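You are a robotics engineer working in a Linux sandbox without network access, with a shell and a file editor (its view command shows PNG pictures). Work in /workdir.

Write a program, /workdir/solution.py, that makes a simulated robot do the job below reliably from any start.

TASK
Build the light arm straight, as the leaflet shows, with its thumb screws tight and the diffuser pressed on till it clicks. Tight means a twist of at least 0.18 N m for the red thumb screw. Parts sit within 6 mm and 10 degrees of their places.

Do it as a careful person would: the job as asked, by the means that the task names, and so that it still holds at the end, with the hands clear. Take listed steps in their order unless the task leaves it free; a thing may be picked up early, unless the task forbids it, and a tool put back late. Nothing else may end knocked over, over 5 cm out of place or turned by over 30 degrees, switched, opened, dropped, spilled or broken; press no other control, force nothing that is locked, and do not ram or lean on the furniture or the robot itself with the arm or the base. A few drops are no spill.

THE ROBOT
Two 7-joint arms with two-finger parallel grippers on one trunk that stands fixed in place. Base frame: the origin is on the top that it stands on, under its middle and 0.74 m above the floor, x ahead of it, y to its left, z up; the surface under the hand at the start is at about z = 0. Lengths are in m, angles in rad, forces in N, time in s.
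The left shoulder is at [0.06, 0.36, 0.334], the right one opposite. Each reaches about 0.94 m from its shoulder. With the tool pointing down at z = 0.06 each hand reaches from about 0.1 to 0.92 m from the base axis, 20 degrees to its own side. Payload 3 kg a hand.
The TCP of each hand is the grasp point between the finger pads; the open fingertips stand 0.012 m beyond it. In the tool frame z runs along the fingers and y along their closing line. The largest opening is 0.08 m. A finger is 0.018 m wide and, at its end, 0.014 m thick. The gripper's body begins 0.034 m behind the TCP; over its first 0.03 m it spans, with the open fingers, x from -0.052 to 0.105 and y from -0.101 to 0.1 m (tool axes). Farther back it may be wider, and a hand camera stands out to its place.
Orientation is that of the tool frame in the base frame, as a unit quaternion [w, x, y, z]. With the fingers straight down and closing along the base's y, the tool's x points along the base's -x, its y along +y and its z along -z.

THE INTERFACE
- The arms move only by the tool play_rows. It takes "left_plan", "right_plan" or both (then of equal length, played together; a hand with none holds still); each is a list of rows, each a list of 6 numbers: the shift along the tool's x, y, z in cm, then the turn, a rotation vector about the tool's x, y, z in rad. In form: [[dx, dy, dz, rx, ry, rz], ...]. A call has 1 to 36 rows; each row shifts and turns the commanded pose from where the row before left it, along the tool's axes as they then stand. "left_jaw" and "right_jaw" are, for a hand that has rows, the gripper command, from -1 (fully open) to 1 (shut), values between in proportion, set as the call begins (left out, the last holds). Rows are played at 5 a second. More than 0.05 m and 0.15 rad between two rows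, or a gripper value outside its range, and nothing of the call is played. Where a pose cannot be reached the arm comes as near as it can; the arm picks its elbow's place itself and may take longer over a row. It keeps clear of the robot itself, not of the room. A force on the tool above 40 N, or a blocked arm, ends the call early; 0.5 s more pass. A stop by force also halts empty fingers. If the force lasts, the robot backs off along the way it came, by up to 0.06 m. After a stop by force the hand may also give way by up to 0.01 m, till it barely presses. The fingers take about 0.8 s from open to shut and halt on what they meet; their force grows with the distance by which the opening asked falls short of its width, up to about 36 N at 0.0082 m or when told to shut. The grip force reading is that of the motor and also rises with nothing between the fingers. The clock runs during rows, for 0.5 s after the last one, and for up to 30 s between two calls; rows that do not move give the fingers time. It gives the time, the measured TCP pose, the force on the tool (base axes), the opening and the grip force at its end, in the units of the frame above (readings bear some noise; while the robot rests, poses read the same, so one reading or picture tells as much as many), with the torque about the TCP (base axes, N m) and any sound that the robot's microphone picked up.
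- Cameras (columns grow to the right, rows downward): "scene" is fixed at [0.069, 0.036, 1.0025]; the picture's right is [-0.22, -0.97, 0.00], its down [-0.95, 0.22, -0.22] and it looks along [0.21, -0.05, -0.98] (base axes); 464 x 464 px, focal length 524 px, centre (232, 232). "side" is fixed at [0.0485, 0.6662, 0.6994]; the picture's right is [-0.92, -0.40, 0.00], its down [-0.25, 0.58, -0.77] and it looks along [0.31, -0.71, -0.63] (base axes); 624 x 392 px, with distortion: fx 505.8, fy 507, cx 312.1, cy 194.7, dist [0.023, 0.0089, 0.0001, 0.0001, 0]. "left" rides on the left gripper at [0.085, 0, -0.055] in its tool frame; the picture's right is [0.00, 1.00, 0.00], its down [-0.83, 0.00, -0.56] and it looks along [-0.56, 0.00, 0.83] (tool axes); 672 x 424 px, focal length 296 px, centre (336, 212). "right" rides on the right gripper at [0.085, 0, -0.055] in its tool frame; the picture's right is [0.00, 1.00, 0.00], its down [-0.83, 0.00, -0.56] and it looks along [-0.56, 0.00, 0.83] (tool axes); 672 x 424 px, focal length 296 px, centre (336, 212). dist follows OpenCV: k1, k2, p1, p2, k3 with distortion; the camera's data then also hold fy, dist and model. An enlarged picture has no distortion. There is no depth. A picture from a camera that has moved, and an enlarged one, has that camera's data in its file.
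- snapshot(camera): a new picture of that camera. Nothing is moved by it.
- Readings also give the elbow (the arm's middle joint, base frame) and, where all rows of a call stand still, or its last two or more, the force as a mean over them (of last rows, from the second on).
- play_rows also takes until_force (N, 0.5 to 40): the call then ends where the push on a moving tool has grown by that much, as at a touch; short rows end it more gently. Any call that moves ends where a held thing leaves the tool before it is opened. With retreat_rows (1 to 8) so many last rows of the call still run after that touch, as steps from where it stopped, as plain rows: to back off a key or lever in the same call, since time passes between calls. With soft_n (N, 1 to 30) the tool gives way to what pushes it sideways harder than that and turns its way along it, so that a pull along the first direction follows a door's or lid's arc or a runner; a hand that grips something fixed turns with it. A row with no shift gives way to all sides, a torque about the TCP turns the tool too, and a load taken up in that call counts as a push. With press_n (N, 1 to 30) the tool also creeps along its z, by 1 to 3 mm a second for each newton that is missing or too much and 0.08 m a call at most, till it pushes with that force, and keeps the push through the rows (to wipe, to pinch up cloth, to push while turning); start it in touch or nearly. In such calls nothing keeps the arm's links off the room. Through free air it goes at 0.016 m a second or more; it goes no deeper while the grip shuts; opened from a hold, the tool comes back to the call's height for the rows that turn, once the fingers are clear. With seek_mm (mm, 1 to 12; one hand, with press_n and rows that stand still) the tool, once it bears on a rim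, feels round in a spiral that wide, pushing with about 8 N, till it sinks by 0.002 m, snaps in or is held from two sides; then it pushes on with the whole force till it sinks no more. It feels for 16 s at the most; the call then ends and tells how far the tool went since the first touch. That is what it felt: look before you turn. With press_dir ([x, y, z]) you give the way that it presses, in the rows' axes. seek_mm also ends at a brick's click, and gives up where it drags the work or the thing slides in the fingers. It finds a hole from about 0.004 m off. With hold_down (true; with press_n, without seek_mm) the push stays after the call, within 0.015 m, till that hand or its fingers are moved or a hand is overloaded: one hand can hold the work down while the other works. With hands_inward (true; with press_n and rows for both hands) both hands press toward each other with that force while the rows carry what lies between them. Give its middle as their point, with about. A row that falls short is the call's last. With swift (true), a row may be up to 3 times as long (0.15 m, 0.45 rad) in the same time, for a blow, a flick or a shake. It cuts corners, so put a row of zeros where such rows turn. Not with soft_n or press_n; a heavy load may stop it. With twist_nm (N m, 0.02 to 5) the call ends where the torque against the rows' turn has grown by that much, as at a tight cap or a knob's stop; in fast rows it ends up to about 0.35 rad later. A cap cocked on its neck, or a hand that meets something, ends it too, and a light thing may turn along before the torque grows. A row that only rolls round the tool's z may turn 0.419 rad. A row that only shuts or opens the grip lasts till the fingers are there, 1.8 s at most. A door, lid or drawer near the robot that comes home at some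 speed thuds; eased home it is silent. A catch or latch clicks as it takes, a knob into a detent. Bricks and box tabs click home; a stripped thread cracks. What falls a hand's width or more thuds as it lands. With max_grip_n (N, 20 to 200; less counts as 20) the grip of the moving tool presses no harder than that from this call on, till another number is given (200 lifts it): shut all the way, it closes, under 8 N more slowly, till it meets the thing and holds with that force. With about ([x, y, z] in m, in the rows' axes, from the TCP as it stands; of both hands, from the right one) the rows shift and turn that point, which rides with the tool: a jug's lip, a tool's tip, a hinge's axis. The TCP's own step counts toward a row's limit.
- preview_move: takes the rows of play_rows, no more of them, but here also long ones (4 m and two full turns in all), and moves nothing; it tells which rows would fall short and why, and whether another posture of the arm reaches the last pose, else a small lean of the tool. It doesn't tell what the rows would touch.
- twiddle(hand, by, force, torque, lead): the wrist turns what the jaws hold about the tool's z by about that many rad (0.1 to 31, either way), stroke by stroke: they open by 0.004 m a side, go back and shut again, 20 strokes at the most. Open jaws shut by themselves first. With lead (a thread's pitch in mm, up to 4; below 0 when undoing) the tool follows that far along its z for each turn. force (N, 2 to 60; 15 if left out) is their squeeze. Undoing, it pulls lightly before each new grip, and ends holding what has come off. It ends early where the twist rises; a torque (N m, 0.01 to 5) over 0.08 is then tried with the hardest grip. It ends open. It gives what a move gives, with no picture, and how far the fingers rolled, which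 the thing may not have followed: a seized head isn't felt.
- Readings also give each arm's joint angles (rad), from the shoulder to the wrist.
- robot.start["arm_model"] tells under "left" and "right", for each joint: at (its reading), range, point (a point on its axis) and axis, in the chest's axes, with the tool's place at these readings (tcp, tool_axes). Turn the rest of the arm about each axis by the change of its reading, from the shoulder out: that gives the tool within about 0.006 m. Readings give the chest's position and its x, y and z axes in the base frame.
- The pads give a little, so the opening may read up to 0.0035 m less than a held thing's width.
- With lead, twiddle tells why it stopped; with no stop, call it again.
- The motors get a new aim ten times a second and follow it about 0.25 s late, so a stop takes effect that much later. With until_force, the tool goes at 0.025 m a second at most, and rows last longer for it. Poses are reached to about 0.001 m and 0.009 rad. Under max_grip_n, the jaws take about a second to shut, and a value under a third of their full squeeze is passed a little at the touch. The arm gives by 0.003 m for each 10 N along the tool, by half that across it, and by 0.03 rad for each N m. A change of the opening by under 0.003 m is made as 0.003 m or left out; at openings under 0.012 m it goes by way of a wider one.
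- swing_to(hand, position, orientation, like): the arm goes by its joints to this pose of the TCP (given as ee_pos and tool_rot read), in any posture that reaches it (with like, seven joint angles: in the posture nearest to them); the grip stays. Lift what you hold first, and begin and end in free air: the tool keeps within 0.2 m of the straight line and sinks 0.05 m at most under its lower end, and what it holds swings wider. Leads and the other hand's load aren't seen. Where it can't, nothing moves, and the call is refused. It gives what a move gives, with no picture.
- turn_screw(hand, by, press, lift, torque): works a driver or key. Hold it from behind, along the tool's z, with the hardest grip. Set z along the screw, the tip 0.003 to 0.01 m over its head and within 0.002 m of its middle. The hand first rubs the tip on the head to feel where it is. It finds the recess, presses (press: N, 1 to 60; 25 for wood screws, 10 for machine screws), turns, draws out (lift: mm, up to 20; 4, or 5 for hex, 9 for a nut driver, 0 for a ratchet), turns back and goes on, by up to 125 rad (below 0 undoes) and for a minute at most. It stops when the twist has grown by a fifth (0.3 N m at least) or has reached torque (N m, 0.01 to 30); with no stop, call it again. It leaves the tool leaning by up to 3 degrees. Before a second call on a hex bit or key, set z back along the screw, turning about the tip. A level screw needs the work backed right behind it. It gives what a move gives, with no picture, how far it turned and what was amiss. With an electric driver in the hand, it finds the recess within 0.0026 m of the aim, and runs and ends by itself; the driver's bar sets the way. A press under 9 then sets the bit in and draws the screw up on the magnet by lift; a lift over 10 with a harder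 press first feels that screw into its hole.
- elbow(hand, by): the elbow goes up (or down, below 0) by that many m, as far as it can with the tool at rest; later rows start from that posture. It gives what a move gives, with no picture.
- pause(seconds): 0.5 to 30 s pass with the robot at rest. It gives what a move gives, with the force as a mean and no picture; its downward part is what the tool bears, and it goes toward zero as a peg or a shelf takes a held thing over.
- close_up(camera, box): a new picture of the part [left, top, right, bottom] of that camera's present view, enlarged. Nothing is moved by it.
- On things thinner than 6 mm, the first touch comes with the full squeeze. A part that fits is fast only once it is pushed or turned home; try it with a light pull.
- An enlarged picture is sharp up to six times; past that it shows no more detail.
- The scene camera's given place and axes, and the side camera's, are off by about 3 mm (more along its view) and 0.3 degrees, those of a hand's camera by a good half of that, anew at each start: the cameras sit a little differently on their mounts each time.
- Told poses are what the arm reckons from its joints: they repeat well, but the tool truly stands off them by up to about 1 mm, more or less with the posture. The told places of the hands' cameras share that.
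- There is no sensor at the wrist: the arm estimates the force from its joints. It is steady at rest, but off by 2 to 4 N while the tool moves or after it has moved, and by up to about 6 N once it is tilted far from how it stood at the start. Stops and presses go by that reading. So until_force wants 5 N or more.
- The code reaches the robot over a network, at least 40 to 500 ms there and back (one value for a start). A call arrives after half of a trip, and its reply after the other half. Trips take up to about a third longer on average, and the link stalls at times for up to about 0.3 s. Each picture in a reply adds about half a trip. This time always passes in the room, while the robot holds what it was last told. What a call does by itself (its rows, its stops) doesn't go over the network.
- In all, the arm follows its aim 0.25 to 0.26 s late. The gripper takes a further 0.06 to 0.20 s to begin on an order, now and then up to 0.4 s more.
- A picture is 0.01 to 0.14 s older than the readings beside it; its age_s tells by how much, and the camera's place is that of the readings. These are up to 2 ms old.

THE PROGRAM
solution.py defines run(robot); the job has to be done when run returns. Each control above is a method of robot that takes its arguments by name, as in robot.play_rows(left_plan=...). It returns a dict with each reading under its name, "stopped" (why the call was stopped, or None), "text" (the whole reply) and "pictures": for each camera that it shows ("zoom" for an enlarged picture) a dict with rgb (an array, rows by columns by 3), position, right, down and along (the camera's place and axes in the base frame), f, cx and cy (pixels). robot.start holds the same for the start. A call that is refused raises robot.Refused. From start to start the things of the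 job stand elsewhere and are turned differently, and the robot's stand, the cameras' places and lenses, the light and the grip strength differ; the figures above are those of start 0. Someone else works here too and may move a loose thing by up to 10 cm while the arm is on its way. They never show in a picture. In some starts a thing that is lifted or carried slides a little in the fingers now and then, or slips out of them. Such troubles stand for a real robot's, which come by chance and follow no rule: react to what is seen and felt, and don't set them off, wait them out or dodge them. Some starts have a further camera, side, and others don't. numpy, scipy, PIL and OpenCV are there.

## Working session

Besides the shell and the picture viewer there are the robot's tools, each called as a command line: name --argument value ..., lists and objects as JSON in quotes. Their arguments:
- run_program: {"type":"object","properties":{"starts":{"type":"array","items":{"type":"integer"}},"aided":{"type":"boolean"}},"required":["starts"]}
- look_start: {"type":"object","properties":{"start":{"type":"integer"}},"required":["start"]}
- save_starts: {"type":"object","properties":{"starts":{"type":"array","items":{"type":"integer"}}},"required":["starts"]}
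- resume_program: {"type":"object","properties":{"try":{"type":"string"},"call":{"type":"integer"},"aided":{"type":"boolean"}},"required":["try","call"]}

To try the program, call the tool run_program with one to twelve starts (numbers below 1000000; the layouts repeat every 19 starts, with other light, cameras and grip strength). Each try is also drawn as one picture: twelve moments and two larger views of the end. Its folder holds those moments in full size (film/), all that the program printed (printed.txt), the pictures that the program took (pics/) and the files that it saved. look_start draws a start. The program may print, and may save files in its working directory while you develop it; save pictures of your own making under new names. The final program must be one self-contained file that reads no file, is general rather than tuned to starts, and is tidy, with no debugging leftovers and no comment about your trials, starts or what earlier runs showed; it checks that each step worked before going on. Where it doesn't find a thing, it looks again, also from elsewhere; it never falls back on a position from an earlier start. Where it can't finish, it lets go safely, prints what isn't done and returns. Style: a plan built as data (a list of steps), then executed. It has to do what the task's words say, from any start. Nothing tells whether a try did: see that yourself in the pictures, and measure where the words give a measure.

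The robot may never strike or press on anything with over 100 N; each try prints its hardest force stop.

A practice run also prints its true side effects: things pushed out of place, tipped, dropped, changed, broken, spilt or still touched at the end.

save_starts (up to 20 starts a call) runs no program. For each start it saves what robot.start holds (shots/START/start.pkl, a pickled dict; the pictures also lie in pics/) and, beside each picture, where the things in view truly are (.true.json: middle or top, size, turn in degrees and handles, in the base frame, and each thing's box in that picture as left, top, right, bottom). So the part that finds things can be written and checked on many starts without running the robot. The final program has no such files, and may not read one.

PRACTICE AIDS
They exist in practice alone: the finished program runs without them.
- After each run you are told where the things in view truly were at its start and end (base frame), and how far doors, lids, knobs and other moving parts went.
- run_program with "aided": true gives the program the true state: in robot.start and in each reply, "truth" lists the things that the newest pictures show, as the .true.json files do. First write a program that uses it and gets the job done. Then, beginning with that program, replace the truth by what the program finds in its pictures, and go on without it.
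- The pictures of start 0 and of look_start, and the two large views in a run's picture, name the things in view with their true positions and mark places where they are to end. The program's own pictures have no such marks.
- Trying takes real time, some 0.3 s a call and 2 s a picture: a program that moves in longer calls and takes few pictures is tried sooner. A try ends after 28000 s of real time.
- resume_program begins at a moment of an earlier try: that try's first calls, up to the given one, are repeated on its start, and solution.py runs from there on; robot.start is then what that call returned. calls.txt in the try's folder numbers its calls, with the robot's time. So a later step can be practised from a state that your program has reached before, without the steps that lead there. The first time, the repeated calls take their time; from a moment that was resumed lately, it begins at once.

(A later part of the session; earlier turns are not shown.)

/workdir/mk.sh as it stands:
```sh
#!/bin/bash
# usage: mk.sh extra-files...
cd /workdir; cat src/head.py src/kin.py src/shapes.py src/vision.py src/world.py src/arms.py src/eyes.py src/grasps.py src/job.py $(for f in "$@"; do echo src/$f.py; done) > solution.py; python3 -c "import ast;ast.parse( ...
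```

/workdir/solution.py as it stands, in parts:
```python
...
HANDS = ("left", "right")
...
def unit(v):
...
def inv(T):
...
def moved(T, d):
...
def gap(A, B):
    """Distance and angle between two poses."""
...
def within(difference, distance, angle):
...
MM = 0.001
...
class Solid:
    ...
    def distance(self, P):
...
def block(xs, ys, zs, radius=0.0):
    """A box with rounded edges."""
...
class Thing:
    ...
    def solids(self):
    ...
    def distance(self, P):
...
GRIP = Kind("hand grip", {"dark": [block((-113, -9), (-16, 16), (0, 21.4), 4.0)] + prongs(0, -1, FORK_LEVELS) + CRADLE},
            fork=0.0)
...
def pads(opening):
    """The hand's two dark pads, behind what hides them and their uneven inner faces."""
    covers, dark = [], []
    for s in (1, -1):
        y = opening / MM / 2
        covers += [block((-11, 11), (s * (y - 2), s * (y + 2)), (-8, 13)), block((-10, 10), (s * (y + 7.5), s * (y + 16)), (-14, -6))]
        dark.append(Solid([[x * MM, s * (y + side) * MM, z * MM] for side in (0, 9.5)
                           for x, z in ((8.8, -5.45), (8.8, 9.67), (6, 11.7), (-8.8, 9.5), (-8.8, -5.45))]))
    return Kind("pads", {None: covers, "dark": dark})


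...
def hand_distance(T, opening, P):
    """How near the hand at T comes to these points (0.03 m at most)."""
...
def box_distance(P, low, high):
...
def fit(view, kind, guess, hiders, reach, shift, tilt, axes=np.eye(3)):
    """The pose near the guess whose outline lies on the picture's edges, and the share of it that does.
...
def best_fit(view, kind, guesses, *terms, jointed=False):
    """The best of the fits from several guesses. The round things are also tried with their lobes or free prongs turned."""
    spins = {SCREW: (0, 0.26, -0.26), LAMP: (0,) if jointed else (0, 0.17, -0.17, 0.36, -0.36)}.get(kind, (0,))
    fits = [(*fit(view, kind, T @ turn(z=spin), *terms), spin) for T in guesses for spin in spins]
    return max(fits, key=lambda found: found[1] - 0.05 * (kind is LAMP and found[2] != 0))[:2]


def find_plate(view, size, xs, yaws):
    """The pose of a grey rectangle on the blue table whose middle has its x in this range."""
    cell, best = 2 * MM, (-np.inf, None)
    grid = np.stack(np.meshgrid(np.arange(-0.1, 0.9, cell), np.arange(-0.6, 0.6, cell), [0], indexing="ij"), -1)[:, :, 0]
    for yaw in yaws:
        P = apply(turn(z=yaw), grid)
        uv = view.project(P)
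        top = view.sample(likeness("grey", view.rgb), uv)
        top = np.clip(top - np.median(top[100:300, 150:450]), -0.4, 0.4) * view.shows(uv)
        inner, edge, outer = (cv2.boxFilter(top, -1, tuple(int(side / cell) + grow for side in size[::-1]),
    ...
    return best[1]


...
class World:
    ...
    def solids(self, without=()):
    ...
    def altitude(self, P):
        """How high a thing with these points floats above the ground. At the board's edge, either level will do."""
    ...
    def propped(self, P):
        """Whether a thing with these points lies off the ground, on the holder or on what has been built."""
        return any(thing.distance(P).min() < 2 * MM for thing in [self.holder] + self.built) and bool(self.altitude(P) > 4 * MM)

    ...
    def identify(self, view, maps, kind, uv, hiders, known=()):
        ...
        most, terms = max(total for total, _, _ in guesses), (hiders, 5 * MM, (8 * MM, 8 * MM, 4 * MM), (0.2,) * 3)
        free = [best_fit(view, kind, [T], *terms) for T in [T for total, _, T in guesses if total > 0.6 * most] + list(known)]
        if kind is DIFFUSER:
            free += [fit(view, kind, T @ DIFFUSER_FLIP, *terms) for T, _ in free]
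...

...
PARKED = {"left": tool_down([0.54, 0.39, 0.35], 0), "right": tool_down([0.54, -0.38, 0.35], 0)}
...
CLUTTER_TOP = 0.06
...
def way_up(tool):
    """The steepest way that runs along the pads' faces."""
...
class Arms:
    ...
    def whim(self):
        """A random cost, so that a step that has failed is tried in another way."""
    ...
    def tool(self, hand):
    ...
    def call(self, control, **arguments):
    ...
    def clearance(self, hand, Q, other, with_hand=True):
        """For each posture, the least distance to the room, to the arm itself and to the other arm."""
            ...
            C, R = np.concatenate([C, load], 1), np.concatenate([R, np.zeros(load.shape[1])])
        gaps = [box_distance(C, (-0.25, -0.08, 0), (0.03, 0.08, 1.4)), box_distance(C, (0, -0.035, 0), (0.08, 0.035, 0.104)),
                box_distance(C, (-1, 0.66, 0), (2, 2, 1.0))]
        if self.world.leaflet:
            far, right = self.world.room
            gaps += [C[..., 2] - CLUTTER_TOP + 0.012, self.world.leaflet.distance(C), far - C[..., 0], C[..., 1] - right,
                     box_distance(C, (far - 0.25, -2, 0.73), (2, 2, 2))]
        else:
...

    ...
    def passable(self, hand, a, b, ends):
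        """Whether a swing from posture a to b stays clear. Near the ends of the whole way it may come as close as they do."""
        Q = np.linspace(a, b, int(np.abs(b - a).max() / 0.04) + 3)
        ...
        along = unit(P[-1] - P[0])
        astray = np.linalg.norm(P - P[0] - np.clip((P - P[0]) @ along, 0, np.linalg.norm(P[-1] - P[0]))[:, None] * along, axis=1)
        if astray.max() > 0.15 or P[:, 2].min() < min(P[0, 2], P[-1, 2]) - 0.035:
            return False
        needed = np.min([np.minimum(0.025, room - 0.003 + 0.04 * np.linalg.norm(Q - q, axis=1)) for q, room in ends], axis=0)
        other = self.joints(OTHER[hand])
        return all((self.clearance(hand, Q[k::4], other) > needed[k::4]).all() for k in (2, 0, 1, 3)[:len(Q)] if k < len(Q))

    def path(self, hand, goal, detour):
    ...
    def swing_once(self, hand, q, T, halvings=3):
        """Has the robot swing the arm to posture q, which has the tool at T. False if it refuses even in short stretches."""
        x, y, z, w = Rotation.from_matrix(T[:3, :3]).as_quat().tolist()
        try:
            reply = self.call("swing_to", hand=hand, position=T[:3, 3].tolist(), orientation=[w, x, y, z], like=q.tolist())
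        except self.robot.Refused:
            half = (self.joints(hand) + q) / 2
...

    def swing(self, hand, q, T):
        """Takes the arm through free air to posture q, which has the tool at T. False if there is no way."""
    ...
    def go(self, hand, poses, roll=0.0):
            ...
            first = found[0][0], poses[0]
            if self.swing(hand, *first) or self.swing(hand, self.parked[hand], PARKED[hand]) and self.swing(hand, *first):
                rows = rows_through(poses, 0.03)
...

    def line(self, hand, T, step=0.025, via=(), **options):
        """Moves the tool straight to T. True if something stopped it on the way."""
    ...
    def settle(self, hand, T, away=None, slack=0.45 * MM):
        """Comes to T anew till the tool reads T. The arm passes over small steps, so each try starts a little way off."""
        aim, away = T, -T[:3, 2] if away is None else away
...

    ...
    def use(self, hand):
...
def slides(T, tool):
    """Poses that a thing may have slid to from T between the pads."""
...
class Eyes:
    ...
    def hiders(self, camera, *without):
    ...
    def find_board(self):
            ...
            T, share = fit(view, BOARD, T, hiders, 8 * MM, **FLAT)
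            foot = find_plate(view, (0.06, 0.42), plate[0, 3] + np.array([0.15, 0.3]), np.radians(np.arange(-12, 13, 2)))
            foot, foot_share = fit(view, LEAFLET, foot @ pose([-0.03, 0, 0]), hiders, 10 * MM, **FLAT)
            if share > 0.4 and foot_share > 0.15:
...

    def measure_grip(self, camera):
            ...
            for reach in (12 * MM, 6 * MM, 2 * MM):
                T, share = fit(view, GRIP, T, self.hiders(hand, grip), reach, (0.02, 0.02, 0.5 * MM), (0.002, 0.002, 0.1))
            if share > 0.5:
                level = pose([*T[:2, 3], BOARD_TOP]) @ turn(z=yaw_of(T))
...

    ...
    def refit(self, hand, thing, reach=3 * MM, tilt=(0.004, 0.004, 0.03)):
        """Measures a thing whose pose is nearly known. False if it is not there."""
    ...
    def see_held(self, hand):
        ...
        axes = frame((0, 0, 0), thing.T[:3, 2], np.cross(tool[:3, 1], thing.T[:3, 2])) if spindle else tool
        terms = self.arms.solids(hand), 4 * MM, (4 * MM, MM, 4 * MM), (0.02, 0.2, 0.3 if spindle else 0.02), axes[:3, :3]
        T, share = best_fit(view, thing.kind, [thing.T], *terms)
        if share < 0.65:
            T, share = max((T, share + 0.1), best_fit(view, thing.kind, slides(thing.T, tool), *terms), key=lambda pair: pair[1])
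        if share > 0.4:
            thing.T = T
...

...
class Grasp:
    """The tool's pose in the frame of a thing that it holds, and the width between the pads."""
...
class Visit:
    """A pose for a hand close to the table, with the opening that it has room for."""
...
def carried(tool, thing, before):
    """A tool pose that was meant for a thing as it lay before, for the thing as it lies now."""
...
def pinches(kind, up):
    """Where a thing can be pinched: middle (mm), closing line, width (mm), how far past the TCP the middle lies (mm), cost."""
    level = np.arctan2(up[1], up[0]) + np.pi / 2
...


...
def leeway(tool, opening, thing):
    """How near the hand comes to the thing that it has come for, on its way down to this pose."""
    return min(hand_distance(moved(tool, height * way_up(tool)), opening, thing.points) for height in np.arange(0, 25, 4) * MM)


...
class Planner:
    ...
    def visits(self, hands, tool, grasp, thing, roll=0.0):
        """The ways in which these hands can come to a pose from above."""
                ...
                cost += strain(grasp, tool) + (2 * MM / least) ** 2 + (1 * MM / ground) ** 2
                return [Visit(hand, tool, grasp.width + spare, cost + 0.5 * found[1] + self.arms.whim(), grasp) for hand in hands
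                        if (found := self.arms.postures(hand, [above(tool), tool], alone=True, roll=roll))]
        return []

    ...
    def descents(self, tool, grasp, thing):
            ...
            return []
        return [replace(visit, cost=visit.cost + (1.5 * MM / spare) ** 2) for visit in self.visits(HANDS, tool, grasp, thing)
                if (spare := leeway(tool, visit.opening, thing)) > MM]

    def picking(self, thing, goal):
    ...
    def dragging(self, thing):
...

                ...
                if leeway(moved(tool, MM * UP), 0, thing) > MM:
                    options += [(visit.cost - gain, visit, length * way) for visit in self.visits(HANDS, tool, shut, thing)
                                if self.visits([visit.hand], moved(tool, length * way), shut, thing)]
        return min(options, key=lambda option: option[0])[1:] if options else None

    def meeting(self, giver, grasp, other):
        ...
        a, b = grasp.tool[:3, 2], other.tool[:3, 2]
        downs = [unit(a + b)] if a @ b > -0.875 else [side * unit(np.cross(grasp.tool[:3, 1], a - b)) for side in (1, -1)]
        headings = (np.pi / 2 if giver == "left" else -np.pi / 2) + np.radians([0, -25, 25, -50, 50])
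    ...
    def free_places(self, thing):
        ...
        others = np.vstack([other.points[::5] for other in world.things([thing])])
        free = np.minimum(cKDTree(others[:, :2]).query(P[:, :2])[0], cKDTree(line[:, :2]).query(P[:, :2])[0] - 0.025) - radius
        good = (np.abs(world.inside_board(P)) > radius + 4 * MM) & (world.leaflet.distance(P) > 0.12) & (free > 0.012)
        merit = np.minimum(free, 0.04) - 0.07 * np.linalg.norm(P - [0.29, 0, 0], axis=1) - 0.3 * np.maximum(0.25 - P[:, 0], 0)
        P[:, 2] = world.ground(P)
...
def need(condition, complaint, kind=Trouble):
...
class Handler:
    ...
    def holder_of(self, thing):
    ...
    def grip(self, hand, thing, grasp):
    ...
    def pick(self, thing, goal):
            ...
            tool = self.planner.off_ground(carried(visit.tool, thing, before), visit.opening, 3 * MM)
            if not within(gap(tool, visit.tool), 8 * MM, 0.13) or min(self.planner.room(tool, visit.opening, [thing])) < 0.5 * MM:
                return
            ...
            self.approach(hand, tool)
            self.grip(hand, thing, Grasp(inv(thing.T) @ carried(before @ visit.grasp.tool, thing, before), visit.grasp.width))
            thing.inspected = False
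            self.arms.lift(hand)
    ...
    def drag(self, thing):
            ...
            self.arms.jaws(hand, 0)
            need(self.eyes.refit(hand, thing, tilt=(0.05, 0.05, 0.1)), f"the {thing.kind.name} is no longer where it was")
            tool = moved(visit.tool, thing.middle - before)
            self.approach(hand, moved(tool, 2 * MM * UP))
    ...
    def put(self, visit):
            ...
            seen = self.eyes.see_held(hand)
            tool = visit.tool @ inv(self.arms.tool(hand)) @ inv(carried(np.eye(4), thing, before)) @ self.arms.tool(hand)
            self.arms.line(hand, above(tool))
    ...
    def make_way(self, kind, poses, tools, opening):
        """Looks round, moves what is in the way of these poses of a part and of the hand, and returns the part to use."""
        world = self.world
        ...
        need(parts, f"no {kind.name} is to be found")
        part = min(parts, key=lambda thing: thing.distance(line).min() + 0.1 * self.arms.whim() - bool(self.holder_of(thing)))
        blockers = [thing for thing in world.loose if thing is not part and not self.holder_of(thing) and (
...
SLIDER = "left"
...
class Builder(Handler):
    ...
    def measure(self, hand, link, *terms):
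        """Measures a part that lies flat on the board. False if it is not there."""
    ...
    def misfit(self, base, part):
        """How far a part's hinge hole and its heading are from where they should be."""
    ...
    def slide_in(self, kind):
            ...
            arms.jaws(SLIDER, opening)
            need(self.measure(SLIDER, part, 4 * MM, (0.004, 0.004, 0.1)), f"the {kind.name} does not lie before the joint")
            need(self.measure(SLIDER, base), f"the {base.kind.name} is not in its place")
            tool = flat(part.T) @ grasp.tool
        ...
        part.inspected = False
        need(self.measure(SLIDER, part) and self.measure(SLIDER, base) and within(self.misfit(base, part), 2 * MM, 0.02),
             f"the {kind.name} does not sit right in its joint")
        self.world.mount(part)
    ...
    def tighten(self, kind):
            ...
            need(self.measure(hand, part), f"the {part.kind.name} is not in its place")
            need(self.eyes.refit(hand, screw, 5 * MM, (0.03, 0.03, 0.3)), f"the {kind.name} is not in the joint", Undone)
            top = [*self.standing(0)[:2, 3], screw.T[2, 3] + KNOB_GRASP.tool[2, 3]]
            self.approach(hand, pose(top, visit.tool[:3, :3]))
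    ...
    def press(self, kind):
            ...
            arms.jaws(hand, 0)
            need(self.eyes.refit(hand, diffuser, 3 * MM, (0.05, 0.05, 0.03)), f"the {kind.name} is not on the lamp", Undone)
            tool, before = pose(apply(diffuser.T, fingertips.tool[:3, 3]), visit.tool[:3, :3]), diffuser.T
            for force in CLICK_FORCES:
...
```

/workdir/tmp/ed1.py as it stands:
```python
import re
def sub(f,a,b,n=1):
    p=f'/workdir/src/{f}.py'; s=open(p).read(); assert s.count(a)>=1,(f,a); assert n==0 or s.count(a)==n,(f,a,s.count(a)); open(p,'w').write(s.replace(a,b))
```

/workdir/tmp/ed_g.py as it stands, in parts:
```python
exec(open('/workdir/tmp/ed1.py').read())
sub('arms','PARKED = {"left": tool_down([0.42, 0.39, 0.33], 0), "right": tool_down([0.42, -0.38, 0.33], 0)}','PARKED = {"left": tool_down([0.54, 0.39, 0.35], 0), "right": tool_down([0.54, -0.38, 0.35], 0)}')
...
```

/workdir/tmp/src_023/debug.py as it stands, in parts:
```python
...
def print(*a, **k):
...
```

```bash
cd /workdir && cp solution.py tmp/solution_before_wrap.py && rm -rf tmp/src_026 && cp -r src tmp/src_026 && cat > tmp/wrap.py <<'EOF'
exec(open('/workdir/tmp/ed1.py').read())
sub('shapes','''        covers += [block((-11, 11), (s * (y - 2), s * (y + 2)), (-8, 13)), block((-10, 10), (s * (y + 7.5), s * (y + 16)), (-14, -6))]''',
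'''        covers += [block((-11, 11), (s * (y - 2), s * (y + 2)), (-8, 13)),
                   block((-10, 10), (s * (y + 7.5), s * (y + 16)), (-14, -6))]''')
sub('vision','''"""The best of the fits from several guesses. The round things are also tried with their lobes or free prongs turned."""''',
'''"""The best of the fits from several guesses. Round things are also tried with their lobes or prongs turned."""''')
sub('vision','''    grid = np.stack(np.meshgrid(np.arange(-0.1, 0.9, cell), np.arange(-0.6, 0.6, cell), [0], indexing="ij"), -1)[:, :, 0]''',
'''    grid = np.stack(np.meshgrid(np.arange(-0.1, 0.9, cell), np.arange(-0.6, 0.6, cell), [0], indexing="ij"),
                    -1)[:, :, 0]''')
sub('world','''        return any(thing.distance(P).min() < 2 * MM for thing in [self.holder] + self.built) and bool(self.altitude(P) > 4 * MM)''',
'''        return (any(thing.distance(P).min() < 2 * MM for thing in [self.holder] + self.built)
                and bool(self.altitude(P) > 4 * MM))''')
sub('world','''        free = [best_fit(view, kind, [T], *terms) for T in [T for total, _, T in guesses if total > 0.6 * most] + list(known)]''',
'''        free = [best_fit(view, kind, [T], *terms)
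                for T in [T for total, _, T in guesses if total > 0.6 * most] + list(known)]''')
sub('arms','''        gaps = [box_distance(C, (-0.25, -0.08, 0), (0.03, 0.08, 1.4)), box_distance(C, (0, -0.035, 0), (0.08, 0.035, 0.104)),
                box_distance(C, (-1, 0.66, 0), (2, 2, 1.0))]''',
'''        gaps = [box_distance(C, (-0.25, -0.08, 0), (0.03, 0.08, 1.4)),
                box_distance(C, (0, -0.035, 0), (0.08, 0.035, 0.104)), box_distance(C, (-1, 0.66, 0), (2, 2, 1.0))]''')
sub('arms','''            gaps += [C[..., 2] - CLUTTER_TOP + 0.012, self.world.leaflet.distance(C), far - C[..., 0], C[..., 1] - right,
                     box_distance(C, (far - 0.25, -2, 0.73), (2, 2, 2))]''',
'''            gaps += [C[..., 2] - CLUTTER_TOP + 0.012, self.world.leaflet.distance(C), far - C[..., 0],
                     C[..., 1] - right, box_distance(C, (far - 0.25, -2, 0.73), (2, 2, 2))]''')
sub('arms','''"""Whether a swing from posture a to b stays clear. Near the ends of the whole way it may come as close as they do."""''',
'''"""Whether a swing from posture a to b stays clear. Near the whole way's ends it may come as close as they."""''')
sub('arms','''        astray = np.linalg.norm(P - P[0] - np.clip((P - P[0]) @ along, 0, np.linalg.norm(P[-1] - P[0]))[:, None] * along, axis=1)''',
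'''        astray = np.linalg.norm(
            P - P[0] - np.clip((P - P[0]) @ along, 0, np.linalg.norm(P[-1] - P[0]))[:, None] * along, axis=1)''')
sub('arms','''        needed = np.min([np.minimum(0.025, room - 0.003 + 0.04 * np.linalg.norm(Q - q, axis=1)) for q, room in ends], axis=0)''',
'''        needed = np.min([np.minimum(0.025, room - 0.003 + 0.04 * np.linalg.norm(Q - q, axis=1))
                         for q, room in ends], axis=0)''')
sub('arms','''        return all((self.clearance(hand, Q[k::4], other) > needed[k::4]).all() for k in (2, 0, 1, 3)[:len(Q)] if k < len(Q))''',
'''        return all((self.clearance(hand, Q[k::4], other) > needed[k::4]).all()
                   for k in (2, 0, 1, 3)[:len(Q)] if k < len(Q))''')
sub('arms','''"""Has the robot swing the arm to posture q, which has the tool at T. False if it refuses even in short stretches."""''',
'''"""Swings the arm to posture q, which has the tool at T. False if that is refused even in short stretches."""''')
sub('arms','''            reply = self.call("swing_to", hand=hand, position=T[:3, 3].tolist(), orientation=[w, x, y, z], like=q.tolist())''',
'''            reply = self.call("swing_to", hand=hand, position=T[:3, 3].tolist(), orientation=[w, x, y, z],
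                              like=q.tolist())''')
sub('arms','''            if self.swing(hand, *first) or self.swing(hand, self.parked[hand], PARKED[hand]) and self.swing(hand, *first):''',
'''            if (self.swing(hand, *first)
                    or self.swing(hand, self.parked[hand], PARKED[hand]) and self.swing(hand, *first)):''')
sub('arms','''"""Comes to T anew till the tool reads T. The arm passes over small steps, so each try starts a little way off."""''',
'''"""Comes to T anew till the tool reads T. The arm passes over small steps, so each try starts a little off."""''')
sub('eyes','''            foot = find_plate(view, (0.06, 0.42), plate[0, 3] + np.array([0.15, 0.3]), np.radians(np.arange(-12, 13, 2)))''',
'''            foot = find_plate(view, (0.06, 0.42), plate[0, 3] + np.array([0.15, 0.3]),
                              np.radians(np.arange(-12, 13, 2)))''')
sub('eyes','''                T, share = fit(view, GRIP, T, self.hiders(hand, grip), reach, (0.02, 0.02, 0.5 * MM), (0.002, 0.002, 0.1))''',
'''                T, share = fit(view, GRIP, T, self.hiders(hand, grip), reach,
                               (0.02, 0.02, 0.5 * MM), (0.002, 0.002, 0.1))''')
sub('eyes','''        terms = self.arms.solids(hand), 4 * MM, (4 * MM, MM, 4 * MM), (0.02, 0.2, 0.3 if spindle else 0.02), axes[:3, :3]''',
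'''        terms = (self.arms.solids(hand), 4 * MM, (4 * MM, MM, 4 * MM), (0.02, 0.2, 0.3 if spindle else 0.02),
                 axes[:3, :3])''')
sub('eyes','''            T, share = max((T, share + 0.1), best_fit(view, thing.kind, slides(thing.T, tool), *terms), key=lambda pair: pair[1])''',
'''            T, share = max((T, share + 0.1), best_fit(view, thing.kind, slides(thing.T, tool), *terms),
                           key=lambda pair: pair[1])''')
sub('grasps','''"""Where a thing can be pinched: middle (mm), closing line, width (mm), how far past the TCP the middle lies (mm), cost."""''',
'''"""Where a thing can be pinched, in mm: middle, closing line, width, how far past the TCP the middle lies; cost."""''')
sub('grasps','''    return min(hand_distance(moved(tool, height * way_up(tool)), opening, thing.points) for height in np.arange(0, 25, 4) * MM)''',
'''    return min(hand_distance(moved(tool, height * way_up(tool)), opening, thing.points)
               for height in np.arange(0, 25, 4) * MM)''')
sub('grasps','''                return [Visit(hand, tool, grasp.width + spare, cost + 0.5 * found[1] + self.arms.whim(), grasp) for hand in hands
''','''                return [Visit(hand, tool, grasp.width + spare, cost + 0.5 * found[1] + self.arms.whim(), grasp)
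                        for hand in hands
''')
sub('grasps','''        return [replace(visit, cost=visit.cost + (1.5 * MM / spare) ** 2) for visit in self.visits(HANDS, tool, grasp, thing)
''','''        return [replace(visit, cost=visit.cost + (1.5 * MM / spare) ** 2)
                for visit in self.visits(HANDS, tool, grasp, thing)
''')
sub('grasps','''                    options += [(visit.cost - gain, visit, length * way) for visit in self.visits(HANDS, tool, shut, thing)
''','''                    options += [(visit.cost - gain, visit, length * way)
                                for visit in self.visits(HANDS, tool, shut, thing)
''')
sub('grasps','''        downs = [unit(a + b)] if a @ b > -0.875 else [side * unit(np.cross(grasp.tool[:3, 1], a - b)) for side in (1, -1)]''',
'''        downs = ([unit(a + b)] if a @ b > -0.875
                 else [side * unit(np.cross(grasp.tool[:3, 1], a - b)) for side in (1, -1)])''')
sub('grasps','''        free = np.minimum(cKDTree(others[:, :2]).query(P[:, :2])[0], cKDTree(line[:, :2]).query(P[:, :2])[0] - 0.025) - radius''',
'''        free = np.minimum(cKDTree(others[:, :2]).query(P[:, :2])[0],
                          cKDTree(line[:, :2]).query(P[:, :2])[0] - 0.025) - radius''')
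sub('grasps','''        merit = np.minimum(free, 0.04) - 0.07 * np.linalg.norm(P - [0.29, 0, 0], axis=1) - 0.3 * np.maximum(0.25 - P[:, 0], 0)''',
'''        merit = (np.minimum(free, 0.04) - 0.07 * np.linalg.norm(P - [0.29, 0, 0], axis=1)
                 - 0.3 * np.maximum(0.25 - P[:, 0], 0))''')
sub('job','''            if not within(gap(tool, visit.tool), 8 * MM, 0.13) or min(self.planner.room(tool, visit.opening, [thing])) < 0.5 * MM:''',
'''            if (not within(gap(tool, visit.tool), 8 * MM, 0.13)
                    or min(self.planner.room(tool, visit.opening, [thing])) < 0.5 * MM):''')
sub('job','''            self.grip(hand, thing, Grasp(inv(thing.T) @ carried(before @ visit.grasp.tool, thing, before), visit.grasp.width))''',
'''            self.grip(hand, thing,
                      Grasp(inv(thing.T) @ carried(before @ visit.grasp.tool, thing, before), visit.grasp.width))''')
sub('job','''            need(self.eyes.refit(hand, thing, tilt=(0.05, 0.05, 0.1)), f"the {thing.kind.name} is no longer where it was")''',
'''            need(self.eyes.refit(hand, thing, tilt=(0.05, 0.05, 0.1)),
                 f"the {thing.kind.name} is no longer where it was")''')
sub('job','''            tool = visit.tool @ inv(self.arms.tool(hand)) @ inv(carried(np.eye(4), thing, before)) @ self.arms.tool(hand)''',
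'''            tool = (visit.tool @ inv(self.arms.tool(hand)) @ inv(carried(np.eye(4), thing, before))
                    @ self.arms.tool(hand))''')
sub('job','''"""Looks round, moves what is in the way of these poses of a part and of the hand, and returns the part to use."""''',
'''"""Looks round, moves what is in the way of these poses of a part and the hand, and returns the part to use."""''')
sub('job','''        part = min(parts, key=lambda thing: thing.distance(line).min() + 0.1 * self.arms.whim() - bool(self.holder_of(thing)))''',
'''        part = min(parts, key=lambda thing: (
            thing.distance(line).min() + 0.1 * self.arms.whim() - bool(self.holder_of(thing))))''')
sub('job','''            need(self.measure(SLIDER, part, 4 * MM, (0.004, 0.004, 0.1)), f"the {kind.name} does not lie before the joint")''',
'''            need(self.measure(SLIDER, part, 4 * MM, (0.004, 0.004, 0.1)),
                 f"the {kind.name} does not lie before the joint")''')
sub('job','''        need(self.measure(SLIDER, part) and self.measure(SLIDER, base) and within(self.misfit(base, part), 2 * MM, 0.02),
             f"the {kind.name} does not sit right in its joint")''',
'''        need(self.measure(SLIDER, part) and self.measure(SLIDER, base)
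             and within(self.misfit(base, part), 2 * MM, 0.02), f"the {kind.name} does not sit right in its joint")''')
sub('job','''            need(self.eyes.refit(hand, screw, 5 * MM, (0.03, 0.03, 0.3)), f"the {kind.name} is not in the joint", Undone)''',
'''            need(self.eyes.refit(hand, screw, 5 * MM, (0.03, 0.03, 0.3)),
                 f"the {kind.name} is not in the joint", Undone)''')
sub('job','''            need(self.eyes.refit(hand, diffuser, 3 * MM, (0.05, 0.05, 0.03)), f"the {kind.name} is not on the lamp", Undone)''',
'''            need(self.eyes.refit(hand, diffuser, 3 * MM, (0.05, 0.05, 0.03)),
                 f"the {kind.name} is not on the lamp", Undone)''')
EOF
python3 tmp/wrap.py && ./mk.sh && awk '{ if (length($0)>120) print FNR": "$0 }' solution.py; python3 - <<'EOF'
import ast
def strip(p):
    t=ast.parse(open(p).read())
    for n in ast.walk(t):
        if isinstance(n,(ast.FunctionDef,ast.ClassDef,ast.Module)) and n.body and isinstance(n.body[0],ast.Expr) and isinstance(getattr(n.body[0],'value',None),ast.Constant):
            n.body[0].value.value=''
    return ast.dump(t)
print('same AST:',strip('/workdir/solution.py')==strip('/workdir/tmp/solution_before_wrap.py'))
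EOF
sed -n 15,30p solution.py; grep -n "open(\|pickle\|truth\|debug" solution.py
```

```text
2118 solution.py
same AST: True
import numpy as np
from scipy.linalg import block_diag
from scipy.spatial import ConvexHull, cKDTree
from scipy.spatial.transform import Rotation

# ---------------------------------------------------------------- geometry
HANDS = ("left", "right")
UP = np.array([0.0, 0.0, 1.0])


def unit(v):
    v = np.asarray(v, float)
    return v / np.maximum(np.linalg.norm(v, axis=-1, keepdims=True), 1e-12)


def rot(v):
```

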